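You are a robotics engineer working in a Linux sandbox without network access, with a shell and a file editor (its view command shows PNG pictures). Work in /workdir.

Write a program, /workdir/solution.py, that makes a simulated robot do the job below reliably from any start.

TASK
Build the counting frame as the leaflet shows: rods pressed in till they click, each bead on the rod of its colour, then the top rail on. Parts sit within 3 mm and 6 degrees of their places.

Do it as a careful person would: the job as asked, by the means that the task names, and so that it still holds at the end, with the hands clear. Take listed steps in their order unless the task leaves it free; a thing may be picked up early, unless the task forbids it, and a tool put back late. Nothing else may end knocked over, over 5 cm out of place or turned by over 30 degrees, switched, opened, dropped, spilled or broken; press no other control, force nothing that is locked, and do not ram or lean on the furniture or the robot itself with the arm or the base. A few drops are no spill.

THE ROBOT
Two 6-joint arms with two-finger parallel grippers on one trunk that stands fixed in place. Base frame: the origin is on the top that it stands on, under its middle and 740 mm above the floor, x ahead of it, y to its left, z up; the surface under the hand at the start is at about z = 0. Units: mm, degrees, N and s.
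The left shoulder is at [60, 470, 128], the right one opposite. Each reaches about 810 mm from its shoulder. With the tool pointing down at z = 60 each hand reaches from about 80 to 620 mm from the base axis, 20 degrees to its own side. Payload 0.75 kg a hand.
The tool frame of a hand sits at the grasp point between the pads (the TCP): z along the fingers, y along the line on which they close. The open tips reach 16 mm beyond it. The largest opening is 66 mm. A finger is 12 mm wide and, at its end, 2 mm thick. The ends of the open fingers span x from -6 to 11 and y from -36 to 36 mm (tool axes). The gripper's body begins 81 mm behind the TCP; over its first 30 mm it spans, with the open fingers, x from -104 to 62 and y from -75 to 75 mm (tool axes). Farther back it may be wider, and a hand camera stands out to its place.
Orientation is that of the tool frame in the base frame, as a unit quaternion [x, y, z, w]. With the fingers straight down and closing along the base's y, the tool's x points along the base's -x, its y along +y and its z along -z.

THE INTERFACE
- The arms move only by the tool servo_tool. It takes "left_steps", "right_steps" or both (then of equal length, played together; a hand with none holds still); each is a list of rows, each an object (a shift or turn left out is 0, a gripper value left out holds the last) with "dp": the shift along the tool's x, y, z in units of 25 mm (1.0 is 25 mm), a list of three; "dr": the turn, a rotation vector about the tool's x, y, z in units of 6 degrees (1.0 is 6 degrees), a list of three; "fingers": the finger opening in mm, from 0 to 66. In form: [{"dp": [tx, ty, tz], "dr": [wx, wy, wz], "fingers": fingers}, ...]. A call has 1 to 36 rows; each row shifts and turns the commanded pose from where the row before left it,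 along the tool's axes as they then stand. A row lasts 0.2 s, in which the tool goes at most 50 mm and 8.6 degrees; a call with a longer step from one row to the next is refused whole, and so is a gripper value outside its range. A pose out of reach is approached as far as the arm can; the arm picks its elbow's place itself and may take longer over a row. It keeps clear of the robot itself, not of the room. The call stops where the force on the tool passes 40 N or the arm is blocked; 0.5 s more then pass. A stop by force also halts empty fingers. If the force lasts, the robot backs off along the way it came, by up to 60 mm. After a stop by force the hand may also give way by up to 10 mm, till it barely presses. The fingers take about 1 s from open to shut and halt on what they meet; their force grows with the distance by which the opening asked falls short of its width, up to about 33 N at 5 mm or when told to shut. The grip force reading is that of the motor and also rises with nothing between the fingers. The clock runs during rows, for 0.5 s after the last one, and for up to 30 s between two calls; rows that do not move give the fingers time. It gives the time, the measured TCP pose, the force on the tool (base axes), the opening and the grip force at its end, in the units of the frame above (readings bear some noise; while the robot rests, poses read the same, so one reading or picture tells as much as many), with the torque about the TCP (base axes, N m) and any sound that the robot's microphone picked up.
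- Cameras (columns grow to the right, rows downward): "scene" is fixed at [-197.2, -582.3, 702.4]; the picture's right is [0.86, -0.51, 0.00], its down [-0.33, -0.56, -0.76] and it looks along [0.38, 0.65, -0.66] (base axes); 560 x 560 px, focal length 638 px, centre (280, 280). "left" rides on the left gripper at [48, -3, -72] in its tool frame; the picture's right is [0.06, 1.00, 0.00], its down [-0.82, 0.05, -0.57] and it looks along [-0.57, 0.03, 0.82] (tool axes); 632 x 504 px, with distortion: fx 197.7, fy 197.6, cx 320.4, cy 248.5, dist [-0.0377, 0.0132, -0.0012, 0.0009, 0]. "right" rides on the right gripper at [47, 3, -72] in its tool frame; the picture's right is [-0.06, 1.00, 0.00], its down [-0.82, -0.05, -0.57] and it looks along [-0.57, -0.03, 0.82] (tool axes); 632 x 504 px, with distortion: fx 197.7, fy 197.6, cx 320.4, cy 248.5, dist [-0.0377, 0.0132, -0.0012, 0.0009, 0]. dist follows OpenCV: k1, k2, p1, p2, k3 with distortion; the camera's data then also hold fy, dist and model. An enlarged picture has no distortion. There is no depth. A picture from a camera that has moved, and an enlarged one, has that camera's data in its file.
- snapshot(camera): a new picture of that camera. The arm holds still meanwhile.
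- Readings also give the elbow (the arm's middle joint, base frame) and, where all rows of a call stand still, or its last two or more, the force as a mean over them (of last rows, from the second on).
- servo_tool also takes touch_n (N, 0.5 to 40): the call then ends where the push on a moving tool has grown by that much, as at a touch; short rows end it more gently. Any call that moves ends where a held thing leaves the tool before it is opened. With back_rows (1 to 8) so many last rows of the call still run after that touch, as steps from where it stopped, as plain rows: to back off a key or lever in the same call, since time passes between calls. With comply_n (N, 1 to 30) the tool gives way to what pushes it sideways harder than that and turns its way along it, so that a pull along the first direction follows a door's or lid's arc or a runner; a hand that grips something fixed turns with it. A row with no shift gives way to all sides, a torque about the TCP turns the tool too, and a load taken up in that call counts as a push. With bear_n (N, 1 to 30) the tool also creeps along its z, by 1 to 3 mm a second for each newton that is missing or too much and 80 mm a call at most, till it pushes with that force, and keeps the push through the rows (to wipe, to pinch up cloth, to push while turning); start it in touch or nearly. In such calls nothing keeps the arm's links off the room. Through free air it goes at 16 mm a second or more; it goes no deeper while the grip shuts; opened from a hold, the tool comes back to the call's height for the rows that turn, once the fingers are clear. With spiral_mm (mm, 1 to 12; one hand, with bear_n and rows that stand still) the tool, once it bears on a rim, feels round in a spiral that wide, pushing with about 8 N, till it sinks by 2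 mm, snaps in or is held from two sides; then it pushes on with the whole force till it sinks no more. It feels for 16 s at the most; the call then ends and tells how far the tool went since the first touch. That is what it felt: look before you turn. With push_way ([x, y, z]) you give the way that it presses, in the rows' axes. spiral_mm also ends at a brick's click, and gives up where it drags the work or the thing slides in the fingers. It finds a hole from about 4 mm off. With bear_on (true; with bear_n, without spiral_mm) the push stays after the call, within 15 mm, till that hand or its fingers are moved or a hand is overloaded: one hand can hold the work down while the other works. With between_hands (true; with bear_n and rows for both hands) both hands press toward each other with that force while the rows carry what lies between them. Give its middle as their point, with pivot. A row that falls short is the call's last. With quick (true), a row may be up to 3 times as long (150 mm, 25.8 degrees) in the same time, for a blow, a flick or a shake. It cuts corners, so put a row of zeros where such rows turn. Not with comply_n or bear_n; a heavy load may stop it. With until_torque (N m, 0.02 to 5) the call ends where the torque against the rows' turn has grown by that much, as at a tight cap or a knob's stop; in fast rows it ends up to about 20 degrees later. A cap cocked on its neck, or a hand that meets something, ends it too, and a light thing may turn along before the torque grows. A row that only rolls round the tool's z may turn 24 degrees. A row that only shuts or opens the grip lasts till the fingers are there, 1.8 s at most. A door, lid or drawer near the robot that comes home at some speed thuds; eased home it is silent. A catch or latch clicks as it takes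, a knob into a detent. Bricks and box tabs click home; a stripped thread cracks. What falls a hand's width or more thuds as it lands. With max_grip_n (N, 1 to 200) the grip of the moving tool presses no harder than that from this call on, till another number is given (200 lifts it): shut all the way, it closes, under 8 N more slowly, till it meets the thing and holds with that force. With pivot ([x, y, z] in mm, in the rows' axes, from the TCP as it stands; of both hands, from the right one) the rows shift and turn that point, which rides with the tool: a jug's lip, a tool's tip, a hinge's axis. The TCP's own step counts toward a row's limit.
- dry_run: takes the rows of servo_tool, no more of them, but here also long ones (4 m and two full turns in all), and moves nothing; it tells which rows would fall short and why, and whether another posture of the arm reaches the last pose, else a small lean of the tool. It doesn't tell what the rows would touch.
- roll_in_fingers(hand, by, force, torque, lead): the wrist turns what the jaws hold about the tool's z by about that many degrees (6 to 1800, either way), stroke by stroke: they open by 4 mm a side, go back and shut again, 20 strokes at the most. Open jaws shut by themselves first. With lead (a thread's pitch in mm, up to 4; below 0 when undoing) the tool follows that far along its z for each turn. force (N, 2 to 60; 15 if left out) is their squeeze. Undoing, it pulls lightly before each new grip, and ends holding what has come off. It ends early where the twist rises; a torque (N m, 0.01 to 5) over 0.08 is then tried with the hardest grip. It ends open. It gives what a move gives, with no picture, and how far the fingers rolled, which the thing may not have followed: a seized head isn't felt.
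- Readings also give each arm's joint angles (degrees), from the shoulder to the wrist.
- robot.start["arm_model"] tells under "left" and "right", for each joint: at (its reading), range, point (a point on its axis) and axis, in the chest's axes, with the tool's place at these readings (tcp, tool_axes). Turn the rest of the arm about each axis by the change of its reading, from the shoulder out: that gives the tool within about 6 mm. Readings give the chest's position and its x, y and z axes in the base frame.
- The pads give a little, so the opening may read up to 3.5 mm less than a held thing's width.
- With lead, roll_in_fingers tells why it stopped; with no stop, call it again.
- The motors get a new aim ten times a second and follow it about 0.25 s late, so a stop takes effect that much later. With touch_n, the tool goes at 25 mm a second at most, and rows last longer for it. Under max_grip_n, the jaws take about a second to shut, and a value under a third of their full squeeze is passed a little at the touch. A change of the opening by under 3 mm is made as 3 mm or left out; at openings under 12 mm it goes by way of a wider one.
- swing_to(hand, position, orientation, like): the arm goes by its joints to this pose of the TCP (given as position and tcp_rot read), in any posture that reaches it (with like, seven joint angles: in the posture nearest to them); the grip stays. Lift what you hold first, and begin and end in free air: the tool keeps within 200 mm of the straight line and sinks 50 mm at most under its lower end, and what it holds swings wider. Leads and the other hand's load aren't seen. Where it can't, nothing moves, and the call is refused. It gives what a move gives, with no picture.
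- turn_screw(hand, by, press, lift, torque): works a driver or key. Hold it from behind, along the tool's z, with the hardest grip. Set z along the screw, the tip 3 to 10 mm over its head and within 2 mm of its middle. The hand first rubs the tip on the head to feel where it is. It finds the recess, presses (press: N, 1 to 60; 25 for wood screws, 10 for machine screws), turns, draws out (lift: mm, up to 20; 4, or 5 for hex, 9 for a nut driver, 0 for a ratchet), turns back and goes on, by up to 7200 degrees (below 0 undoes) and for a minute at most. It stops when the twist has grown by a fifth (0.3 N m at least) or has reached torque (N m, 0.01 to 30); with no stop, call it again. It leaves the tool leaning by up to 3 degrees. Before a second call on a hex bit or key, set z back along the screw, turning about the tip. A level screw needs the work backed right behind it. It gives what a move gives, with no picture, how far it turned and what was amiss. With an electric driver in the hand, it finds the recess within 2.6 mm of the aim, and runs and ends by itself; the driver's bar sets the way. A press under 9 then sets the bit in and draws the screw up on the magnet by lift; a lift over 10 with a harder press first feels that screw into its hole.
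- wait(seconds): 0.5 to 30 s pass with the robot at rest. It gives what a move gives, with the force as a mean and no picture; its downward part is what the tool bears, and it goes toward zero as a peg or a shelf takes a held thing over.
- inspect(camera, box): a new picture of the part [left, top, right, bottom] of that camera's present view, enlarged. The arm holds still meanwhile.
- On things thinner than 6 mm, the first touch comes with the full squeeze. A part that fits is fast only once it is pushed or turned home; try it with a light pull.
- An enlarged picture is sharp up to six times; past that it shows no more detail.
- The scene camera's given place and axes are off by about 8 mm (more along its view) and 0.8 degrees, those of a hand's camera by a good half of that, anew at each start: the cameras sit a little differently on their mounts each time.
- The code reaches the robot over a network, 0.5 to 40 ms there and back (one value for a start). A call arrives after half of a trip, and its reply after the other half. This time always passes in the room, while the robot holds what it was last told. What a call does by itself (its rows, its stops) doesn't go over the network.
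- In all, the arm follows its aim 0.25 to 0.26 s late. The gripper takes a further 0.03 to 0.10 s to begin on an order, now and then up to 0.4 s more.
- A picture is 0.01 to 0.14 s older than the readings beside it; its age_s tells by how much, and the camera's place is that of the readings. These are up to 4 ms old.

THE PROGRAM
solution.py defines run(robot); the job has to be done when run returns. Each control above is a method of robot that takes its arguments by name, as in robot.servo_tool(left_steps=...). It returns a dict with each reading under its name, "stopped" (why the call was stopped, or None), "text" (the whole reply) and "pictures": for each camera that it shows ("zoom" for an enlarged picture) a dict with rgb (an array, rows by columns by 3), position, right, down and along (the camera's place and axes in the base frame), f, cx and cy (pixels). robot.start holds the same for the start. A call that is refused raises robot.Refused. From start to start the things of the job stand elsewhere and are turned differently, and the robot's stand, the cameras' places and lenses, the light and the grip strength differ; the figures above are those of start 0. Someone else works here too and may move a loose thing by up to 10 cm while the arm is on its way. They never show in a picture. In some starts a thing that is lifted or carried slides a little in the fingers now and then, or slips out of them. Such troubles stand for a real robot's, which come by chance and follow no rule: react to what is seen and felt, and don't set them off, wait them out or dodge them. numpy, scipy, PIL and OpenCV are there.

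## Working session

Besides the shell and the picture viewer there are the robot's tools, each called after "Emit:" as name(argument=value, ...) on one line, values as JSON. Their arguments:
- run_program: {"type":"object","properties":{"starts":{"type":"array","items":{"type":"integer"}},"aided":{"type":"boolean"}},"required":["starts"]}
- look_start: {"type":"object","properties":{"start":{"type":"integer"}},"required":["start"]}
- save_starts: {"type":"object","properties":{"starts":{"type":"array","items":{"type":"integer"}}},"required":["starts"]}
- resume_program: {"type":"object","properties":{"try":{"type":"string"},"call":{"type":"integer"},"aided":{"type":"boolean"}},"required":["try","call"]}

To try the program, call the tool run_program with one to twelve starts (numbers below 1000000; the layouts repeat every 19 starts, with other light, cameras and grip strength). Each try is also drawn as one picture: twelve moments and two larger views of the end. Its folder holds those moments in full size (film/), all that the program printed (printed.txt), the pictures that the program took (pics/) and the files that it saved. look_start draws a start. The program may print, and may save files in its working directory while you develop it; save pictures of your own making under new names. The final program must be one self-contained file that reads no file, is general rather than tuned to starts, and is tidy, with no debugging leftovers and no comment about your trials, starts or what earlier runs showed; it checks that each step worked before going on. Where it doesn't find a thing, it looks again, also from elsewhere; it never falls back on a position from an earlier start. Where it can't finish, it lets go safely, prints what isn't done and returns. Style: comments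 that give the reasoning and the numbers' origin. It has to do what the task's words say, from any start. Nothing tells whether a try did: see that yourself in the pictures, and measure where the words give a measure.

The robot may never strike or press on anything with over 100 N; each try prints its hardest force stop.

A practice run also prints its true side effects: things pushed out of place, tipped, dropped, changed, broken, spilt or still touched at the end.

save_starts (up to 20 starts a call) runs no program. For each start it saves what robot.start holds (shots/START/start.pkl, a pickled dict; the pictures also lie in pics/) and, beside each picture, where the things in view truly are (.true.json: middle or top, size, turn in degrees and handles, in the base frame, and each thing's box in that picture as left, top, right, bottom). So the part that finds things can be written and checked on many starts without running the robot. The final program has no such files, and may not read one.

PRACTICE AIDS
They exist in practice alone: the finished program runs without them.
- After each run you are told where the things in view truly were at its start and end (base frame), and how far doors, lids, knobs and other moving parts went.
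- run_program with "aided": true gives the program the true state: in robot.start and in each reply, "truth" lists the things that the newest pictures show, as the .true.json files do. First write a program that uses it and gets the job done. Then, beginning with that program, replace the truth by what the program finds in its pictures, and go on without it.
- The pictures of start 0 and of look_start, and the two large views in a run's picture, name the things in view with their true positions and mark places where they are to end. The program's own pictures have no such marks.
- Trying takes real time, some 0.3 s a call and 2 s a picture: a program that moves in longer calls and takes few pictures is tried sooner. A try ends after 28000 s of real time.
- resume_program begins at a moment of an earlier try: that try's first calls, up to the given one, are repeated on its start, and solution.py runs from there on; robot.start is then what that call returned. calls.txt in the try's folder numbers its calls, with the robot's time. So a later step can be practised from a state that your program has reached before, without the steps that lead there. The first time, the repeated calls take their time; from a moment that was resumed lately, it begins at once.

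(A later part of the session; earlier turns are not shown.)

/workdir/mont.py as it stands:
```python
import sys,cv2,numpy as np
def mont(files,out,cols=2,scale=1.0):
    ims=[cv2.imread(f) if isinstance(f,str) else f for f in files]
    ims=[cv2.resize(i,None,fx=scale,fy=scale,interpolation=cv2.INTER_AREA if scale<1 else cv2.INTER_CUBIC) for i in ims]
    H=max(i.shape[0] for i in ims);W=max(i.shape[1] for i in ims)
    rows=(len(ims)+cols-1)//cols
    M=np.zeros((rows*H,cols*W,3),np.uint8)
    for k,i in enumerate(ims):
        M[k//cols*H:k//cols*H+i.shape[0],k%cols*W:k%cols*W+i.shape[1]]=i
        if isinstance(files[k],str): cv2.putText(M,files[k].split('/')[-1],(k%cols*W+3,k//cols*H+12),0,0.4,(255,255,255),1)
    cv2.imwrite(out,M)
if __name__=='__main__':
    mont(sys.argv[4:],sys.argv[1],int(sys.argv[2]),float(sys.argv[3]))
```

```bash
cd /workdir; cat src/80_job.py
```

```text
# -------------------------------------------------------------------- the job

# Where the left hand looks round from: x, y, heading and lean, 330 mm up; the
# right hand does so mirrored. The second set is for what the first didn't show.
STATIONS = ([(80, 230, 0, -8), (260, 230, 0, 0), (370, 230, 0, 18)],
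            [(150, 120, -60, 10), (300, 150, -45, 15), (160, 260, 90, 0), (330, 330, 45, 10)])

# Hardest push. A rod clicks at about 15 N, and slides in the fingers at 20 to 26 N.
PUSH = {ROD: 22, PIN: 32, RAIL: 12}


class Job:
    def __init__(self, robot):
        self.room, self.troubles = Room(), (Trouble, robot.Refused)
        self.hands = [Hand(robot, side, self.room) for side in ("left", "right")]
        self.todo = leaflet_steps()
        self.base = None
        self.built = {}     # the parts on the base, by their steps
        self.doubted = []   # places where a close look didn't bear out a part

    # ---- knowing where things are

    def loose(self, shape, colour=None):
        return [part for part in self.room.parts if part.shape is shape and part.colour == colour
                and part.held is None and part not in self.built.values()]

    def set_base(self, place):
        self.base.place = place
        for step, part in self.built.items():
            part.place = step.seat(place, step.ends)

    def call_on(self, hand):
        """Only one hand is over the table at a time."""
        for other in self.hands:
            if other is not hand:
                other.park()

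    def views(self, stations):
        for hand in self.hands:
            self.call_on(hand)
            for x, y, heading, lean in stations:
                goal = pose(downward(hand.sign * heading, lean), (x, hand.sign * y, 330))
                if hand.reaches(goal) and hand.can_go(goal):
                    hand.travel(goal)
                    yield hand.look()

    def get_ready(self):
        """Until the table has been looked over, the hands stay above the tallest
        thing on it, the leaflet."""
        self.room.put("unseen", flat(500, 0, 0), (800, 1000, 270))
        sights = (sight_base(picture) for stations in STATIONS for picture in self.views(stations))
        place = next((sight for sight in sights if sight is not None), None)
        if place is None:
            raise Trouble("the base isn't to be seen")
        place = flat(*place[:2, 3], yaw_of(place))
        for hand in self.hands:
            self.call_on(hand)
            place = calibrate(hand, place, known=hand is not self.hands[0])
        self.base = Part(BASE, place)

    def survey(self):
        """Find everything afresh. If parts for the next step are lacking, look
        from more places, and then for any that lie askew."""
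        pictures, step = [], self.todo[0]
        held = [hand.part for hand in self.hands if hand.part]
        for stations in STATIONS:
            pictures += self.views(stations)
            base, leaflet, tray = find_board(pictures, BASE), find_leaflet(pictures), find_tray(pictures)
            if base is None or leaflet is None:
                continue
            self.room.boxes.pop("unseen", None)
            self.room.put_leaflet(leaflet)
            if tray is not None:
                self.room.put_tray(tray)
            self.set_base(base)
            self.room.parts = [self.base, *self.built.values(), *held, *self.find_loose(pictures)]
            if held or not self.lacks(step):
                break
        else:
            if base is None or leaflet is None:
                raise Trouble("the base or the leaflet isn't to be seen")
            self.add_strays(pictures, step)
        if step in self.built and not self.lacks(step):
            self.room.parts.remove(self.built.pop(step))   # it has come off again

    def lacks(self, step):
        return len(self.loose(*step.kind)) < sum(other.kind == step.kind for other in self.todo)

    def find_loose(self, pictures):
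        places = {board: find_board(pictures, board) for board in (BLOCK, RAIL)}
        for block in self.loose(BLOCK):   # it may just be hidden
            if places[BLOCK] is None and not any(BLOCK.has_left(picture, block.place) for picture in pictures):
                places[BLOCK] = block.place
        found = [Part(board, place) for board, place in places.items() if place is not None]
        boards = [self.base, *found]
        if places[BLOCK] is not None:
            found += [Part(ROD, pose(pos=hole - UP * (ROD.sunk + 1))) for hole in apply(places[BLOCK], BLOCK.holes)
                      if rod_stands(pictures, hole)]
        holes = apply(self.base.place, BASE.holes)
        for colour in BEADS:
            found += [Part(BEAD, place, colour) for place in find_beads(pictures, colour, boards)
                      if np.linalg.norm(holes[:, :2] - place[:2, 3], axis=1).min() > 15]
        # What still seems to be at such a place lies askew there.
        return [part for part in found if all(np.linalg.norm(part.place[:3, 3] - at) > 6 for at in self.doubted)]

    def close_look(self, hands, points):
        """A picture by one of these hands from where the points look largest, or None."""
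        options = []
        for hand in hands:
            tools = hand.tool_at(hand.viewpoints(points))
            sights = unit(points - (tools @ hand.mount)[:, None, :3, 3])
            options += [(size, hand, tool) for size, tool in zip(sights.var(1).sum(1), tools)]
        for _, hand, tool in sorted(options, key=lambda option: -option[0])[:5]:
            self.call_on(hand)
            if hand.can_go(tool):
                hand.travel(tool)
                return hand.look(points, margin=25)
        return None

    def add_strays(self, pictures, step):
        """Take a close look at the four likeliest places, until no part is lacking."""
        shape, tried = step.shape, []
        for middle, axis in find_strays(pictures, shape, step.colour, self.room):
            if len(tried) == 4 or not self.lacks(step):
                break
            if any(np.linalg.norm(middle - other) < 15 for other in tried) or self.room.gap(middle[None, None])[0] < 0:
                continue
            tried.append(middle)
            picture = self.close_look(self.hands, middle + np.outer([-0.5, 0.5], axis) * shape.size.max())
            if picture and (fit := shape.fit_askew(picture, middle, axis)):
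                middle = apply(fit.pose, [UP * shape.size[2] / 2])
                if self.room.gap(middle[None])[0] > 0:
                    self.room.parts.append(Part(shape, fit.pose, step.colour))

    def check_unmoved(self, picture):
        """Someone may have moved a thing."""
        for part in self.room.parts:
            if isinstance(part.shape, Board) and part.held is None and part.shape.has_left(picture, part.place):
                raise Trouble(f"the {part} isn't where it was")

    def locate(self, hand, part):
        """Take a close look at a part that should be under the hand."""
        picture = hand.look(apply(part.place, part.shape.corners))
        fit = part.shape.fit(picture, part.place)
        if fit is None:
            raise Trouble(f"the {part} isn't where it was")
        return fit

    def locate_base(self, hand, step):
        """See where the base is now; from elsewhere if the fingers hide it from here."""
        here, corners = hand.tool, apply(self.base.place, BASE.corners)
        fit = BASE.fit(hand.look(corners), self.base.place)
        if fit is None:
            picture = self.close_look([hand], corners)
            if not (fit := picture and BASE.fit(picture, self.base.place)):
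                raise Trouble("the base isn't where it was")
            hand.travel(here)
        self.set_base(levelled(fit, BASE.holes[step.hole]))

    def measure_grip(self, hand):
        """A part shifts as the fingers shut and may slide on the way, so see how it sits in them.
        Its outline can settle on the fingers' edges instead, hence several first guesses."""
        part = hand.part
        shape, guess = part.shape, hand.tool @ part.held
        picture = hand.look(apply(guess, shape.corners), margin=6, past_load=False)
        slack = (4, 1, 4, 1.5, 5, 0.01 if shape.is_round else 1.5)
        fits = [Fit(picture, shape.held_outline, guess, slack, 3, UP * shape.grip_height, (x, 0, z))
                for x in (0, -5, 5) for z in (0, -5, 5)]
        fit = max(fits, key=lambda fit: fit.support - 0.03 * fit.stray)
        if fit.support < 0.5:
            return None
        part.held = inv(hand.tool) @ fit.pose
        return fit

    # ---- handling parts

    def take(self, hand, part, way, held):
        """Shut the fingers on a part."""
        shape, part.place = part.shape, way
        self.call_on(hand)
        hand.grip(shape.opening, rest=0)
        with hand.trying(way @ inv(held)):
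            hand.travel(shifted(way @ inv(held), UP * shape.clear), self.check_unmoved)
            self.doubted.append(way[:3, 3])
            fit = self.locate(hand, part)
            self.doubted.pop()
            askew = isinstance(shape, Rod) or angle_between(fit.pose[:3, 2], UP) > 6
            part.place = fit.pose if askew else levelled(fit, UP * shape.size[2], fit.pose[2, 3])
            goal = part.place @ inv(held)
            hand.shift(shifted(goal, UP * 3))
            hand.trim(goal, (0, 0, PAD), within=0.8)
            hand.grip(0, rest=2)
            if not hand.holds(shape):
                hand.grip(shape.opening)
                raise Trouble(f"the fingers didn't shut on the {part}")
        hand.part, part.held, hand.clicked = part, held, False

    def pick(self, hand, part, way, held):
        """Take a part and lift it out of the block or the tray; less far under the
        arm's own shoulder. A rod that leans in its hole comes out along its length."""
        self.take(hand, part, way, held)
        out = part.place[:3, 2] if angle_between(part.place[:3, 2], UP) < 30 else UP
        lifts = [shifted(hand.tool, out * rise) for rise in (30, 13)]
        hand.shift(max(lifts, key=lambda tool: min(3, hand.gap(hand.joints_for(tool))[0])))

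    def let_go(self, hand, place, rise):
        part, above = hand.part, shifted(hand.tool, UP * rise)
        hand.relax()
        hand.grip(part.shape.opening, rest=2)
        hand.part, part.held, part.place = None, None, place
        hand.shift(above)

    def lay_aside(self, hand, spot):
        part = hand.part
        _, way = best_drop(hand, part, part.held, spot, part.shape.clear)
        hand.travel(shifted(way @ inv(part.held), UP * part.shape.clear), self.check_unmoved)
        self.measure_grip(hand)
        goal = way @ inv(part.held)
        hand.shift(shifted(goal, UP * 5))
        hand.lower(goal, part.held[:3, 3], 5, short=-1)
        self.let_go(hand, way, part.shape.clear)

    def set_down(self, hand):
        """Lay the held part on a free spot. A hand that gets to none hasn't left
        the place that it took the part from, and lowers it there."""
        part = hand.part
        options = (best_drop(hand, part, part.held, spot, part.shape.clear)
                   for spot in free_spots(self.room, [hand], part.shape)[::5])
        for way in islice((way for score, way in options if score > -10), 8):
            if hand.can_work(way @ inv(part.held), part.shape.clear):
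                return self.lay_aside(hand, way)
        if hand.lower(shifted(hand.tool, -UP * hand.height(hand.q)), part.held[:3, 3], 5) > 3 and hand.pressing < 5:
            raise Trouble(f"there is no room to set the {part} down")
        hand.shun(hand.tool)
        self.let_go(hand, hand.tool @ part.held, part.shape.clear)

    def choose(self, parts, goal, rise, for_fitting=True):
        """The easiest way to take one of these parts for a goal that the robot allows, or None."""
        while plan := best_carry(self.hands, parts, goal, rise, for_fitting):
            hand, part, way, held, end = plan
            self.call_on(hand)
            if hand.can_work(way @ inv(held), part.shape.clear) and hand.can_work(end @ inv(held), rise):
                return plan[:4]
        return None

    def fetch(self, step):
        """Take up a part for this step. Where no hand can bring it to the base in
        one go, it is first laid on the mat where one can."""
        parts, goal = self.loose(*step.kind), step.seat(self.base.place, step.free)
        if not parts:
            raise Trouble(f"no {step} is to be found")
        plan = self.choose(parts, goal, step.rise)
        if plan is None:
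            for spot in free_spots(self.room, self.hands, step.shape)[:12 + 2 * len(step.shape.rests)]:
                if (best_carry(self.hands, [Part(step.shape, spot)], goal, step.rise)
                        and (first := self.choose(parts, spot, step.shape.clear, for_fitting=False))):
                    self.pick(*first)
                    self.lay_aside(first[0], spot)
                    plan = self.choose([first[1]], goal, step.rise)
                    break
        if plan is None:
            raise Trouble(f"the {step} is out of reach")
        self.pick(*plan)
        return plan[0]

    def aim(self, hand, step):
        """The tool's pose for letting the part go, from fresh looks at the base and the part."""
        part = hand.part
        score, way = best_drop(hand, part, part.held, step.seat(self.base.place, step.free), step.rise)
        if score == -np.inf:
            self.set_down(hand)
            raise Trouble(f"the {step} can't be put on as it is held")
        own = inv(self.base.place) @ way
        above = shifted(way @ inv(part.held), UP * step.rise)
        view = view_past_rail(hand, above, self.base.place) if step.shape is RAIL else above
        with hand.trying(view):
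            hand.travel(view, self.check_unmoved)
            self.locate_base(hand, step)
        planned = part.held
        if not self.measure_grip(hand):
            self.set_down(hand)
            raise Trouble(f"the {step} has twisted in the fingers")
        if view is not above or np.linalg.norm(turn_of(planned[:3, :3].T @ part.held[:3, :3])) > 4:
            hand.shift(shifted(self.base.place @ own @ inv(part.held), UP * step.rise))
        return self.base.place @ own @ inv(part.held)

    def thread(self, hand, step):
        """Bring the held part into its hole or onto its rod, lifting it and taking
        aim again when it catches. The camera is least sure of how far ahead of it the
        part is, so later tries also go a little beyond and short of the aim. Gives
        the tool's pose for letting go."""
        for ahead in (0, 0, -1.5, 1.5):
            goal = self.aim(hand, step)
            goal = shifted(goal, ahead * unit(-goal[:3, 0] * [1, 1, 0]))
            # A bead is on once it is past the rod's shoulder; the rod and the rail go on to their seats.
            level = max(step.free, step.meets - 22)
            inside, point = shifted(goal, UP * (level - step.free)), hand.part.held[:3, 3]
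            ready = hand.lifted(inside, point, step.meets + 3 - level)
            hand.shift(shifted(ready, UP * 2))
            hand.trim(ready, point)
            if hand.lower(inside, point, 12, short=0 if step.shape is BEAD else 5) < 2:
                return goal
            hand.shift(shifted(goal, UP * step.rise))
        hand.shun(goal)
        raise Trouble(f"the {step} catches each time")

    def mount(self, hand, step):
        part, goal = hand.part, self.thread(hand, step)
        if step.shape is BEAD:
            hand.shift(goal)
        else:
            hand.lower(goal, part.held[:3, 3], PUSH[step.shape], short=-5)
            if hand.pressing < 5 and not hand.clicked:
                raise Trouble(f"the {step} met no seat")
        self.built[step], part.fast = part, hand.clicked
        self.let_go(hand, step.seat(self.base.place, step.ends), step.rise)

    def press_home(self, step):
        """A rod that hasn't clicked stands straight in its hole once it is let go.
        Taken by its pin, it can't slide in the fingers: their tips bear on its shoulder."""
        rod = self.built[step]
        rod.shape = PIN
        plan = self.choose([rod], rod.place, PIN.clear)
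        if plan is None:
            raise Trouble(f"the {step} is out of reach")
        hand = plan[0]
        self.take(*plan)
        hand.lower(hand.tool, rod.held[:3, 3], PUSH[PIN], short=-8)
        rod.fast = hand.clicked
        self.let_go(hand, rod.place, PIN.clear)
        return hand

    def look_at(self, step):
        """Bring a hand above the part of this step."""
        part = self.built[step]
        goal = step.seat(self.base.place, step.free)
        options = [(*best_drop(hand, part, inv(grasp), goal, step.rise), hand, grasp, cost)
                   for hand in self.hands for cost, grasp in part.shape.grasps(True)]
        score, way, hand, grasp, _ = max(options, key=lambda option: option[0] - option[4])
        if score == -np.inf:
            raise Trouble(f"the {step} is out of reach")
        self.call_on(hand)
        hand.travel(shifted(way @ grasp, UP * step.rise), self.check_unmoved)
        return hand

    def confirm(self, hand, step):
        """See that the part sits where it should; a rod must have clicked, too."""
        part = self.built[step]
        if step.shape is ROD and not part.fast:
            hand = self.press_home(step)
        self.locate_base(hand, step)
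        if step.shape is BEAD:
            if not BEAD.tops_stack(hand.look(apply(part.place, BEAD.corners)), part.place):
                raise Trouble(f"the {step} isn't on its rod")
            return
        fit = self.locate(hand, part)
        high = (apply(fit.pose, part.shape.corners) - apply(part.place, part.shape.corners))[:, 2].max()
        if step.shape is ROD and not part.fast and high > 0.7:
            raise Trouble(f"the {step} doesn't click")
        if high > 3:
            raise Trouble(f"the {step} doesn't sit well")

    def do(self, step):
        if step in self.built:
            hand = self.look_at(step)
        else:
            hand = next((hand for hand in self.hands if hand.part), None) or self.fetch(step)
            self.call_on(hand)
            self.mount(hand, step)
        with hand.trying(shifted(hand.tool, -UP * step.rise)):
            self.confirm(hand, step)

    def work(self):
        failures, surveyed = 0, False
        while self.todo and failures < 5:
            try:
                if self.base is None:
                    self.get_ready()
                for hand in self.hands:
                    if hand.part and failures > 1:   # it may go better with another grip
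                        self.set_down(hand)
                if not surveyed:
                    self.survey()
                self.do(self.todo[0])
                self.todo.pop(0)
                failures, surveyed, self.doubted = 0, True, []
            except self.troubles as trouble:
                print(f"Looking again: {trouble}.")
                failures, surveyed = failures + 1, False

    def leave(self):
        """Set down what is still held, and take the hands away."""
        for hand in self.hands:
            try:
                if hand.part:
                    self.set_down(hand)
                hand.park()
            except self.troubles as trouble:
                print(f"Not cleared away: {trouble}.")


def run(robot):
    job = Job(robot)
    job.work()
    job.leave()
    print("Not done: " + ", ".join(map(str, job.todo)) + "." if job.todo else "The counting frame is built.")
```

```bash
cd /workdir; cat dev/log.py dev/mkinj.sh dev/show.sh dev/ed.py dev/mm.py dev/t42.py; ls dev
```

```text
# ---- dev logging
import pickle,sys,traceback
np.set_printoptions(precision=2,suppress=True,linewidth=200)
PICS=[]; CTX=[]
import builtins
_LOG=[]
def print(*a,**k):
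    t=' '.join(map(str,a)); _LOG.append(t)
    if not t.startswith((' ','STEP','survey','ready')): builtins.print(t)
def _wrap(cls,name,after=None,before=None):
    f=getattr(cls,name)
    def g(self,*a,**k):
        CTX.append(name)
        if before: before(self,*a,**k)
        try: r=f(self,*a,**k)
        finally: CTX.pop()
        if after: after(self,r,*a,**k)
        return r
    setattr(cls,name,g)
def _look(self,p,*a,**k):
    PICS.append(dict(tag='/'.join(c for c in CTX if c not in('do','mount','fetch','thread','travel')),rgb=(p.rgb*255).clip(0,255).astype(np.uint8),focal=p.focal,centre=p.centre,lens=p.lens,camera=p.camera,clear=np.packbits(p.clear) if self.part else None,tool=self.tool,side=self.side,q=self.q))
_wrap(Hand,'look',_look)
def _loc(self,f,hand,part):
    d=inv(part.place)@f.pose; PICS[-1].update(fit=f.pose,guess=part.place,shape=part.shape.name,colour=part.colour)
    print(f'   [{len(PICS)-1}] locate {part}: sup {f.support:.2f} d',d[:3,3],turn_of(d[:3,:3]))
def _loc0(self,hand,part): self._last=(part.place,part.shape.name)
_wrap(Job,'locate',_loc)
def _lb0(self,hand,step): self._b0=self.base.place; self._n0=len(PICS)
def _lb(self,r,hand,step):
    d=inv(self._b0)@self.base.place; PICS[-1].update(fit=self.base.place,shape='base'); print(f'   [{len(PICS)-1}] locate base: n {len(PICS)-self._n0} d',d[:3,3],yaw_of(d).round(2))
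_wrap(Job,'locate_base',_lb,_lb0)
def _mg0(self,hand): hand._held0=hand.part.held
def _mg(self,f,hand):
    if f is None: print(f'   [{len(PICS)-1}] grip: NONE'); PICS[-1].update(fit=hand.tool@hand._held0,guess=hand.tool@hand._held0,shape=hand.part.shape.name,held=True); return
    g=hand.tool@hand._held0; d=inv(g)@f.pose; h=UP*hand.part.shape.grip_height; PICS[-1].update(fit=f.pose,guess=g,shape=hand.part.shape.name,colour=hand.part.colour,held=True)
    print(f'   [{len(PICS)-1}] grip: sup {f.support:.2f} d',apply(d,h)-h,turn_of(d[:3,:3]),'tip',d[:3,3],'w',hand.width,'g',hand.reply[hand.side+'_finger_force'])
_wrap(Job,'measure_grip',_mg,_mg0)
def _trim(self,r,goal,point=(0,0,0),**k): print('   trim',r,apply(self.tool,point)-apply(goal,point),turn_of(self.tool[:3,:3]@goal[:3,:3].T))
_wrap(Arm,'trim',_trim)
def _low0(self,*a,**k): self._tr=[]
def _low(self,r,goal,pt,force,short=0):
    print(f'   lower {r:.1f} click {self.clicked} F',self.force,'lat/z/Fz/est:',' '.join(f'{np.linalg.norm((apply(t,pt)-apply(goal,pt))[:2]):.1f}/{(apply(t,pt)-apply(goal,pt))[2]:.0f}/{F[2]:.0f}/{e:.0f}' for t,F,e in self._tr),'tilt',turn_of(self.tool[:3,:3]@goal[:3,:3].T))
MOVES=[]
def _fol0(self,path,**k): self._q0=self.q
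def _fol(self,r,path,**k): MOVES.append(dict(side=self.side,ctx=list(CTX),q0=self._q0,path=path[-3:],q=self.q,cmd=self.command,ok=r,held=bool(self.part)))
_wrap(Arm,'follow',_fol,_fol0)
_wrap(Arm,'lower',_low,_low0)
def _send(self,r,*a,**k):
    if CTX and 'lower' in CTX: self._tr.append((self.tool,self.force,(self.command[1]-self.q[1]-self.lag(self.q)[1,1])*4600/np.linalg.norm((self.tool[:3,3]-self.chain.shoulder)[:2])))
    t=[l for l in self.reply['text'].split('\n') if 'heard' in l or 'reach' in l]
    if not r or t: print('   !! send',CTX,r,self.reply['stopped'],t,'t',self.reply['t'],self.tool[:3,3])
_wrap(Arm,'send',_send)
_wrap(Arm,'allows',lambda s,r,p: None if r else print('   !! refused',CTX,p[-1].round(0)))
_wrap(Job,'do',before=lambda s,st:print('STEP',st,'t',max(h.reply['t'] for h in s.hands)))
_wrap(Job,'take',before=lambda s,h,p,way,held:print(f'  pick {p} {h.side} lean {angle_between(held[:3,2],-UP):.0f} at',way[:3,3],h.joints_for(way@inv(held)).round(0)))
_wrap(Job,'survey',lambda s,r:print('survey:',[(str(p),p.place[:3,3].round(0).tolist()) for p in s.room.parts if p not in s.built.values()]))
_wrap(Job,'get_ready',lambda s,r:print('ready',[(h.zero.round(1).tolist()) for h in s.hands],s.base.place[:2,3],yaw_of(s.base.place)))
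for n in('shift','travel'): _wrap(Hand,n)
for n in('aim','confirm','press_home','set_down','look_at','lay_aside','let_go','thread','mount','fetch'): _wrap(Job,n)
_run=run
def run(robot):
    try: _run(robot)
    except Exception: print(traceback.format_exc())
    finally:
        open('log.txt','w').write('\n'.join(_LOG)+'\n')
        for e in PICS: e['jpg']=cv2.imencode('.jpg',e.pop('rgb')[...,::-1],[cv2.IMWRITE_JPEG_QUALITY,97])[1]
        pickle.dump(PICS,open('pics.pkl','wb')); pickle.dump(MOVES,open('moves.pkl','wb'))
#!/bin/bash
# mkinj.sh "{drops}" last_step
cd /workdir; (cat src/*.py dev/log.py; echo "DROPS=$1"; cat dev/inject.py; echo "
_work=Job.work
def work(self):
    do=self.do
    def do2(step):
        if 13-len(self.todo)>$2: self.todo=[]; raise KeyboardInterrupt
        do(step)
    self.do=do2
    try: _work(self)
    except KeyboardInterrupt: pass
Job.work=work") > solution.py; python -m py_compile solution.py
#!/bin/bash
for r in "$@"; do echo == $r; grep -v "locate base: n 1\|trim True\|heard: \(snap\|thud\)\|^ready\|^Not done" /workdir/runs/$r/log.txt | sed "s/\.0\([],]\)/\1/g; s/np.float64//; s/array//g; s/lat\/z.*//; s/('base.*'top rail', \[[^]]*\])//" | ( [ -z "$BEADS" ] && sed "s/('\(red\|blue\|yellow\) bead', \[[^]]*\]),\? \?//g" || cat ) | cut -c1-${W:-170}; done
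def sub(p,*pairs):
    s=open(p).read()
    for a,b in zip(pairs[::2],pairs[1::2]):
        assert s.count(a)==1,(p,a,s.count(a))
        s=s.replace(a,b)
    open(p,'w').write(s)
# montage of pictures from several runs: mm.py cols scale run:i,j run:k ...
from lib import *
ims=[]
for a in sys.argv[3:]:
    run,idx=a.split(':'); P=load(run)
    for i in idx.split(','):
        e=P[int(i)]; im=np.ascontiguousarray(e['rgb'][...,::-1])
        if 'fit' in e:
            class F: pose=e['fit']
            sh=SH[e['shape']]; draw(im,topic(e),F,sh.held_outline if e.get('held') else sh.outline)
        cv2.putText(im,f"{run[4:]} {i} {e['tag']}",(5,20),0,0.7,(255,255,255),2); ims.append(im)
mont(ims,'/workdir/v/a.png',int(sys.argv[1]),float(sys.argv[2]))
from lib import *
import time,re
COLOURS['rod']=(30,84,0.03,0.28,0.48)
def patches(picture, colour):
    """Outlines (pixels) of the patches of a colour."""
    outlines = cv2.findContours(picture.mask(colour).astype(np.uint8), cv2.RETR_EXTERNAL, cv2.CHAIN_APPROX_NONE)[0]
    return [outline[:, 0] for outline in outlines if cv2.contourArea(outline) > 25]

def stray_lines(pictures, shape, colour, room):
    length, heights = shape.size.max(), np.arange(4, 130, 4.0)[:, None]
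    ends, signs = [], []
    for picture in pictures:
        signs.append(-picture.mask("mat").astype(np.float32))
        for outline in patches(picture, colour):
            own = (outline - outline.mean(0)) @ np.linalg.svd(outline - outline.mean(0), full_matrices=False)[2].T
            if np.ptp(own[:, 1]) < 3 * shape.thickness * picture.scale(picture.on_level(outline * 1.0, 30)):
                cv2.fillPoly(signs[-1], [outline], 1)
                a, b = (picture.on_level(outline[end] * 1.0, heights) for end in (own[:, 0].argmin(), own[:, 0].argmax()))
                ends += [(a, b), (b, a)]
    found = []
    for a, b in ends:
        start, way = np.repeat(a, len(b), 0), (b[None] - a[:, None]).reshape(-1, 3)
        lines = start[:, None] + np.linspace(0.1, 0.9, 7)[:, None] * length * unit(way)[:, None]
        score = sum(sample(sign, picture.pixel(lines)).mean(1) for picture, sign in zip(pictures, signs))
        score -= np.minimum(0.8, 3 * np.abs(np.linalg.norm(way, axis=1) / length - 1))
        score[(room.gap(lines) < 0) | (lines[..., 2].min(1) < 2)| (lines[..., 2].min(1) > 50)] = 0
        best = score.argmax()
        found.append((score[best], lines[best].mean(0), unit(way[best])))
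    out=[]
    for score, middle, axis in sorted(found, key=lambda entry: -entry[0]):
        if score > 1 and all(np.linalg.norm(middle - other) > 20 for _, other, _ in out):
            out.append((score, middle, axis))
    return out
if __name__=='__main__':
  for r in (3,5,8,17):
    P=load(f'025_start{r}'); ps=[topic(e) for e in P[-6:]]
    room=Room(); base=Part(BASE,find_board(ps,BASE)); room.put_leaflet(find_leaflet(ps)); t=find_tray(ps)
    if t is not None: room.put_tray(t)
    room.parts=[base]+[Part(b,pl) for b in(BLOCK,RAIL) if (pl:=find_board(ps,b)) is not None]
    boards=list(room.parts)
    for blk in [p for p in boards if p.shape is BLOCK]:
        room.parts+=[Part(ROD,pose(pos=h-UP*21)) for h in apply(blk.place,BLOCK.holes) if rod_stands(ps,h)]
    for c in BEADS: room.parts+=[Part(BEAD,pl,c) for pl in find_beads(ps,c,boards)]
    print(r,[str(p) for p in room.parts])
    for c in ('rod','red','blue','yellow'):
        t=time.time()
        for s,m,a in stray_lines(ps,ROD if c=='rod' else BEAD,c,room)[:6]: print('   ',c,round(s,1),m.round(),a)
        print('  t %.1f'%(time.time()-t))
a1.py
a2.py
a3.py
a4.py
a5.py
aid.py
c1.py
drop_exp.py
e1.py
e10.py
e11.py
e12.py
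e13.py
e14.py
e2.py
e3.py
e4.py
e5.py
e6.py
e7.py
e8.py
e9.py
ed.py
inject.py
kin.py
lib.py
lib0.py
log.py
m1.py
mkinj.sh
mm.py
mp.py
rail_exp.py
show.sh
st.py
t1.py
t10.py
t11.py
t11b.py
t12.py
t13.py
t14.py
t15.py
t16.py
t17.py
t18.py
t19.py
t2.py
t20.py
t21.py
t22.py
t3.py
t30.py
t31.py
t32.py
t33.py
t34.py
t35.py
t4.py
t40.py
t41.py
t42.py
t5.py
t6.py
t7.py
t8.py
t9.py
vis0.py
```

```bash
cd /workdir; cat dev/lib.py dev/inject.py; export PYTHONPATH=dev:$PYTHONPATH; W=200 dev/show.sh 031_start5 | tail -70; python dev/mm.py 3 0.8 031_start5:63,86,102 031_start8:39,81,108
```

```text
import glob,pickle,sys
exec(''.join(open(f).read() for f in sorted(glob.glob(__import__('os').environ.get('SRC','/workdir/src')+'/*.py'))))
np.set_printoptions(precision=2,suppress=True,linewidth=200)
class Fake:
    def __init__(s,start): s.start=start
def camof(d): return pose(Rotation.from_matrix(np.array([d[k] for k in('right','down','along')]).T).as_matrix(),d['position'])
def bgr(p): return np.ascontiguousarray((np.clip(p.rgb,0,1)*255).astype(np.uint8)[...,::-1])
def draw(im,p,f,outline,k=1):
    P,T=outline(apply(inv(f.pose),p.camera[:3,3]))
    h=getattr(f,'hits',np.zeros(len(P),bool))
    if len(h)!=len(P): h=np.zeros(len(P),bool)
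    for u,ok in zip((p.pixel(apply(f.pose,P))+.5)*k-.5,h):
        if np.abs(u).max()<5000: cv2.circle(im,tuple((u*16).round().astype(int).tolist()),16,(0,255,0) if ok else (255,0,255),-1,cv2.LINE_AA,4)
    return im
def classes(p):
    im=np.zeros(p.rgb.shape,np.uint8)
    for c,col in dict(mat=(0,90,0),wood=(40,120,200),red=(0,0,255),blue=(255,0,0),yellow=(0,255,255),paper=(255,255,255)).items(): im[p.mask(c)]=col
    return im
sys.path.insert(0,'/workdir')
from mont import mont
def topic(e,cam=None):
    p=Picture(dict(rgb=e['rgb'],f=e['focal'][0],fy=e['focal'][1],cx=e['centre'][0]+.5,cy=e['centre'][1]+.5,dist=e['lens']),e['camera'] if cam is None else cam,1)
    if e.get('clear') is not None: p.clear=np.unpackbits(e['clear'])[:p.clear.size].reshape(p.clear.shape)
    return p
def load(run): return pickle.load(open(f'/workdir/runs/{run}/pics.pkl','rb'))
def load(run):
    E=pickle.load(open(f'/workdir/runs/{run}/pics.pkl','rb'))
    for e in E:
        if 'jpg' in e: e['rgb']=np.ascontiguousarray(cv2.imdecode(e['jpg'],1)[...,::-1])
    return E
SH={s.name:s for s in(BASE,BLOCK,RAIL,ROD,BEAD)}

# ---- dev: drop some parts on the way (practice only)
_rng=None; _done=set()
_aim=Job.aim
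def aim(self,hand,step):
    global _rng
    if _rng is None: _rng=np.random.default_rng(int(abs(hand.robot.start['left_position'][0]*10)))
    k=12-len(self.todo)+1
    if k in DROPS and k not in _done:
        _done.add(k); part=hand.part
        _,way=best_drop(hand,part,part.held,step.seat(self.base.place,step.free),step.rise)
        R=hand.route(hand.joints_for(shifted(way@inv(part.held),UP*step.rise)))
        if R is not None:
            path=np.vstack(R); hand.go(path[:max(1,int(len(path)*_rng.uniform(0.15,0.9)))])
        print('DROP',part,(hand.tool@part.held)[:3,3].round())
        hand.grip(part.shape.thickness+6,rest=3); hand.check_grip()
    return _aim(self,hand,step)
Job.aim=aim
def _fa(self,f,pic,middle,axis):
    PICS[-1].update(shape=self.name,fit=f.pose if f else pose(pos=middle))
    print(f'   [{len(PICS)-1}] askew {self.name}',middle.round(),axis,f and (round(f.support,2),apply(f.pose,UP*self.size[2]/2).round(1),f.pose[:3,2]))
_wrap(Shape,'fit_askew',_fa); _wrap(Job,'close_look')
== 031_start5
survey: [, ('rod', [350, 267, 7]), ('rod', [375, 311, 7]), ('rod', [399, 354, 7]), ]
STEP rod at the red dot t 119.3
  pick rod left lean 0 at [350.2  266.83   7.  ] [ 35.   4. 110.   3.  67. -66.]
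   [24] locate rod: sup 1.00 d [-0.12 -0.23  0.16] [-0.02 -0.26  0.  ]
DROP rod [315.  31. 150.]
Looking again: the rod slipped out of the fingers.
survey: [, ('rod', [373, 311, 7]), ('rod', [399, 354, 7]), ]
STEP rod at the red dot t 229.3
  pick rod left lean 0 at [398.63 354.31   7.  ] [ 19.   4. 110.   3.  68.  67.]
   [39] locate rod: sup 0.95 d [ 0.15 -0.07 -0.06] [-0.04  0.12 -0.  ]
   [42] grip: sup 0.68 d [-3.86  0.06 -4.39] [-0.05  2.39 -0.  ] tip [-7.29 -0.01 -4.32] w 8.7 g 22.9
   lower 18.3 click True F [-2.3  4.1 -2.2] 
   [45] grip: NONE
   [47] grip: NONE
   lower 5.7 click True F [ 0.1 -3.   5.8] 
Looking again: the rod at the red dot has twisted in the fingers.
   [62] askew rod [ 67. 100.   8.] [0.27 0.96 0.  ] ((0.79), ([ 66.2, 101.9,  -6.3]), ([-0.25, -0.96,  0.16]))
   [63] askew rod [315.  37.  77.] [-0.09  0.15  0.98] None
   [64] askew rod [ 77. 141.   7.] [0.29 0.96 0.05] ((0.68), ([ 74.5, 128.6,  -6.3]), ([0.25, 0.97, 0.05]))
   [65] askew rod [200.  28.  44.] [0.94 0.29 0.19] None
survey: [, ('rod', [373, 311, 7]), ('rod', [81, 161, -16])]
STEP rod at the red dot t 424.0
  pick rod left lean 0 at [373.02 311.36   7.  ] [ 27.   3. 111.   3.  67.   0.]
   [66] locate rod: sup 0.90 d [-0.1   0.18  0.13] [-0.11 -0.11 -0.  ]
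   [69] grip: sup 0.57 d [ 0.8   0.37 -1.46] [-0.91  2.98  0.  ] tip [-3.46 -0.93 -1.34] w 8.7 g 23.0
   !! send ['do', 'mount', 'thread', 'shift', 'follow'] False stopped in row 7 (left hand): the force on the tool passed its limit at 50 N (the readings are from after the stop); the commanded pose is
Looking again: the left hand was stopped on its way.
   [71] grip: NONE
   lower 0.5 click False F [-0.9  4.7  2.4] 
   [86] askew rod [314.  33.  67.] [ 0.07 -0.17 -0.98] None
   [87] askew rod [-101.   57.   54.] [-0.5  -0.31 -0.81] None
survey: [, ]
STEP rod at the red dot t 565.3
Looking again: no rod at the red dot is to be found.
   [102] askew rod [315.  33.  67.] [ 0.08 -0.18 -0.98] None
   [103] askew rod [-98. -72.  54.] [-0.56  0.23 -0.8 ] None
survey: [, ]
STEP rod at the red dot t 680.2
Looking again: no rod at the red dot is to be found.
```

View /workdir/v/a.png

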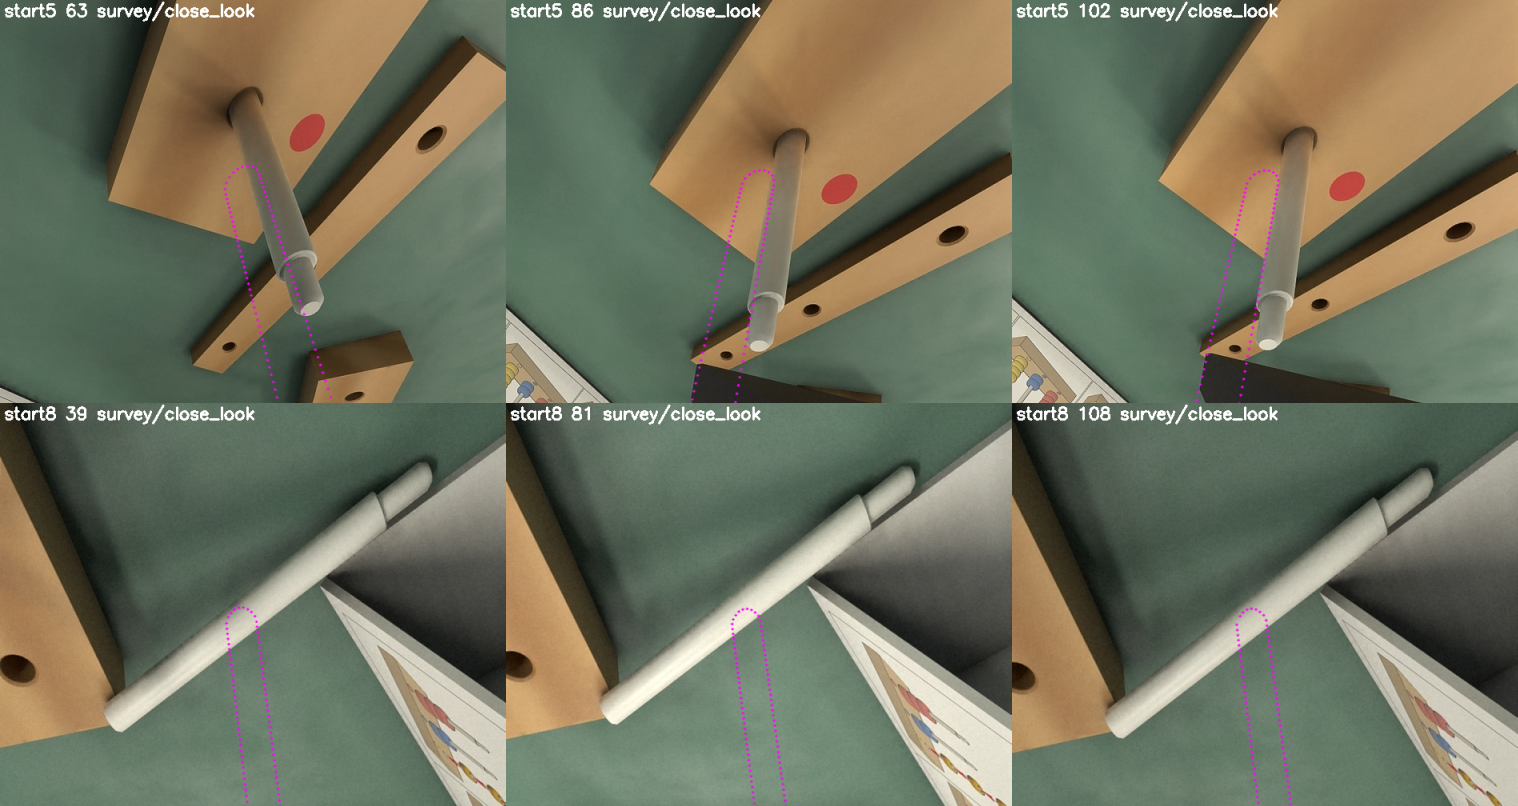

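```bash
cd /workdir; export PYTHONPATH=dev:$PYTHONPATH; W=200 dev/show.sh 031_start8 | grep -v "^STEP\|grip:" | head -60; grep -h askew runs/030_*/log.txt runs/031_start17/log.txt | cut -c1-200
```

```text
== 031_start8
survey: [, ('rod', [322, 235, 7]), ('rod', [338, 283, 7]), ('rod', [355, 330, 7]), ]
  pick rod left lean 0 at [321.81 235.3    7.  ] [ 42.   4. 111.  -1.  66. -46.]
   [24] locate rod: sup 0.98 d [-0.75 -0.15  0.58] [-0.02  0.52  0.  ]
DROP rod [320. 237. 122.]
Looking again: the rod slipped out of the fingers.
   [39] askew rod [392. 207.  22.] [ 0.95 -0.08 -0.29] None
   [40] askew rod [354. 206.  51.] [-0.64  0.07  0.77] None
   [41] askew rod [375. 208.  25.] [-0.99  0.09  0.08] ((0.78), ([379.5, 204.7,  24.6]), ([-0.97,  0.06,  0.23]))
survey: [, ('rod', [338, 283, 7]), ('rod', [355, 330, 7]), ('rod', [440, 201, 10])]
  pick rod left lean 0 at [338.15 282.94   7.  ] [ 34.   1. 115.  -1.  66. -54.]
   [42] locate rod: sup 0.98 d [-0.68  0.09  0.64] [0.05 0.46 0.  ]
   lower 0.1 click False F [-3.6  6.1  1.3] 
   lower 4.4 click True F [-1.2  2.8 16.1] 
   [47] locate rod: sup 0.93 d [-0.27  0.18  0.13] [ 0.22 -0.02 -0.  ]
  pick rod left lean 0 at [355.01 330.01   7.  ] [ 25.  -1. 116.  -1.  65.  -3.]
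   [48] locate rod: sup 1.00 d [-0.63  0.    0.31] [0.13 0.09 0.  ]
DROP rod [353. 332. 153.]
Looking again: the rod slipped out of the fingers.
   [63] askew rod [320. 279.  37.] [ 0.48  0.87 -0.12] ((0.81), ([326. , 280.1,  27.2]), ([-0.51, -0.86,  0.05]))
   [64] askew rod [314. 264.  36.] [-0.44 -0.9   0.  ] ((0.76), ([320.1, 270.4,  28.1]), ([-0.51, -0.86,  0.04]))
survey: [, ('rod', [354, 331, 7]), ('rod', [352, 324, 25])]
  pick rod left lean 0 at [353.74 330.74   7.  ] [ 25.  -1. 117.  -1.  65.  -3.]
Looking again: the rod isn't where it was.
   [80] askew rod [327. 286.  40.] [0.51 0.86 0.  ] ((0.92), ([328.1, 285.5,  31.2]), ([-0.51, -0.86,  0.02]))
   [81] askew rod [396. 203.  22.] [ 0.96 -0.02 -0.29] None
   [82] askew rod [ 563. -660.   72.] [ 0.42 -0.56 -0.71] None
survey: [, ('rod', [360, 339, 30])]
  pick rod left lean 50 at [359.62 338.84  29.76] [ 65.  13. 121. -44.  68. -23.]
   [84] locate rod: sup 0.85 d [-1.7   0.09 -0.67] [ 0.11  0.62 -0.  ]
   lower 0.3 click False F [ 0.7 -4.4  7.2] 
  pick rod left lean 0 at [130.   0.   0.] [82. 26. 79. -1. 76. -7.]
   [88] locate rod: sup 0.98 d [2.82 2.08 0.17] [ 0.16  0.24 -0.  ]
   lower -3.1 click False F [-4.5  6.1  0.3] 
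   lower 4.8 click True F [ 4.5 -8.7 18.4] 
   [93] locate rod: sup 0.93 d [0.04 0.02 0.03] [ 0.18 -0.04 -0.  ]
Looking again: no rod at the yellow dot is to be found.
   [108] askew rod [395. 205.  20.] [ 0.96 -0.06 -0.26] None
   [109] askew rod [ 558. -650.   77.] [ 0.43 -0.58 -0.69] None
   [110] askew rod [ 565. -662.   62.] [-0.3   0.5   0.81] None
survey: [, ]
Looking again: no rod at the yellow dot is to be found.
   [125] askew rod [394. 204.  22.] [ 0.96 -0.06 -0.29] None
   [126] askew rod [ 560. -658.   73.] [-0.44  0.53  0.73] None
   [127] askew rod [ 571. -668.   61.] [-0.32  0.51  0.8 ] None
survey: [, ]
Looking again: no rod at the yellow dot is to be found.
   [142] askew rod [395. 205.  20.] [ 0.96 -0.08 -0.26] None
   [143] askew rod [ 566. -667.   67.] [ 0.4  -0.57 -0.72] None
survey: [, ]
Looking again: no rod at the yellow dot is to be found.
   [158] askew rod [394. 204.  22.] [ 0.95 -0.07 -0.29] None
   [159] askew rod [ 553. -645.   81.] [ 0.44 -0.58 -0.69] None
   [160] askew rod [ 562. -652.   68.] [ 0.33 -0.53 -0.78] None
survey: [, ]
Looking again: no rod at the yellow dot is to be found.
   [39] askew rod [235. 134.  74.] [-0.02 -0.02  1.  ] (np.float64(0.85), array([235.1, 132.4,  65.1]), array([ 0.01, -0.01,  1.  ]))
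   [62] askew rod [250. 133.  66.] [-0.02 -0.02 -1.  ] (np.float64(0.95), array([250. , 131. ,  63.5]), array([-0.,  0.,  1.]))
   [85] askew rod [292.  56.  28.] [-0.08  0.99 -0.12] (np.float64(0.97), array([289. ,  56.9,  32. ]), array([-0.09,  0.99, -0.06]))
   [39] askew rod [348. -33.  22.] [ 0.12 -0.95 -0.29] (np.float64(0.99), array([348.8, -32. ,  22.2]), array([-0.11,  0.96,  0.26]))
   [61] askew rod [348. -33.  24.] [-0.12  0.96  0.26] (np.float64(0.96), array([348.3, -33.6,  22.5]), array([-0.12,  0.95,  0.28]))
   [62] askew rod [402.  95.   6.] [ 0.93 -0.38 -0.03] (np.float64(0.99), array([403.4,  94.4,   5.1]), array([ 0.92, -0.39, -0.  ]))
   [83] askew rod [399.  97.   4.] [-0.92  0.4   0.  ] (np.float64(0.99), array([403.7,  94. ,   3.5]), array([ 0.93, -0.38,  0.03]))
   [84] askew rod [ 80. 150.   6.] [-1.    0.02 -0.03] (np.float64(1.0), array([ 80.4, 149.4,   4.5]), array([-1.  , -0.01, -0.03]))
   [112] askew rod [126.  52.   4.] [0.49 0.87 0.  ] (np.float64(1.0), array([126.4,  49.5,   6.9]), array([0.5 , 0.86, 0.03]))
   [129] askew rod [239.  18.  42.] [ 0.09  1.   -0.03] (np.float64(0.96), array([241.4,  20.7,  33.5]), array([-0.09, -1.  , -0.01]))
   [144] askew rod [241.  22.  30.] [0.06 1.   0.03] (np.float64(0.96), array([241.3,  21.2,  33.3]), array([-0.09, -1.  , -0.01]))
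   [159] askew rod [241.  20.  32.] [0.04 1.   0.06] (np.float64(0.95), array([241.7,  21. ,  33.3]), array([-0.09, -1.  , -0.01]))
   [39] askew rod [350. 136.  26.] [0.71 0.61 0.35] (np.float64(0.99), array([341.5, 131. ,  19.6]), array([-0.75, -0.59, -0.3 ]))
   [61] askew rod [342. 133.  18.] [0.77 0.59 0.23] (np.float64(0.98), array([341.2, 132. ,  19.7]), array([-0.75, -0.6 , -0.27]))
   [62] askew rod [333. 267.  38.] [-0.84 -0.54  0.1 ] (np.float64(0.88), array([334.2, 269.5,  32.5]), array([ 0.84,  0.55, -0.01]))
   [90] askew rod [132.   1.  74.] [-0.03 -0.07  1.  ] (np.float64(0.94), array([133.5,  -0. ,  63.3]), array([-0.01, -0.  ,  1.  ]))
```

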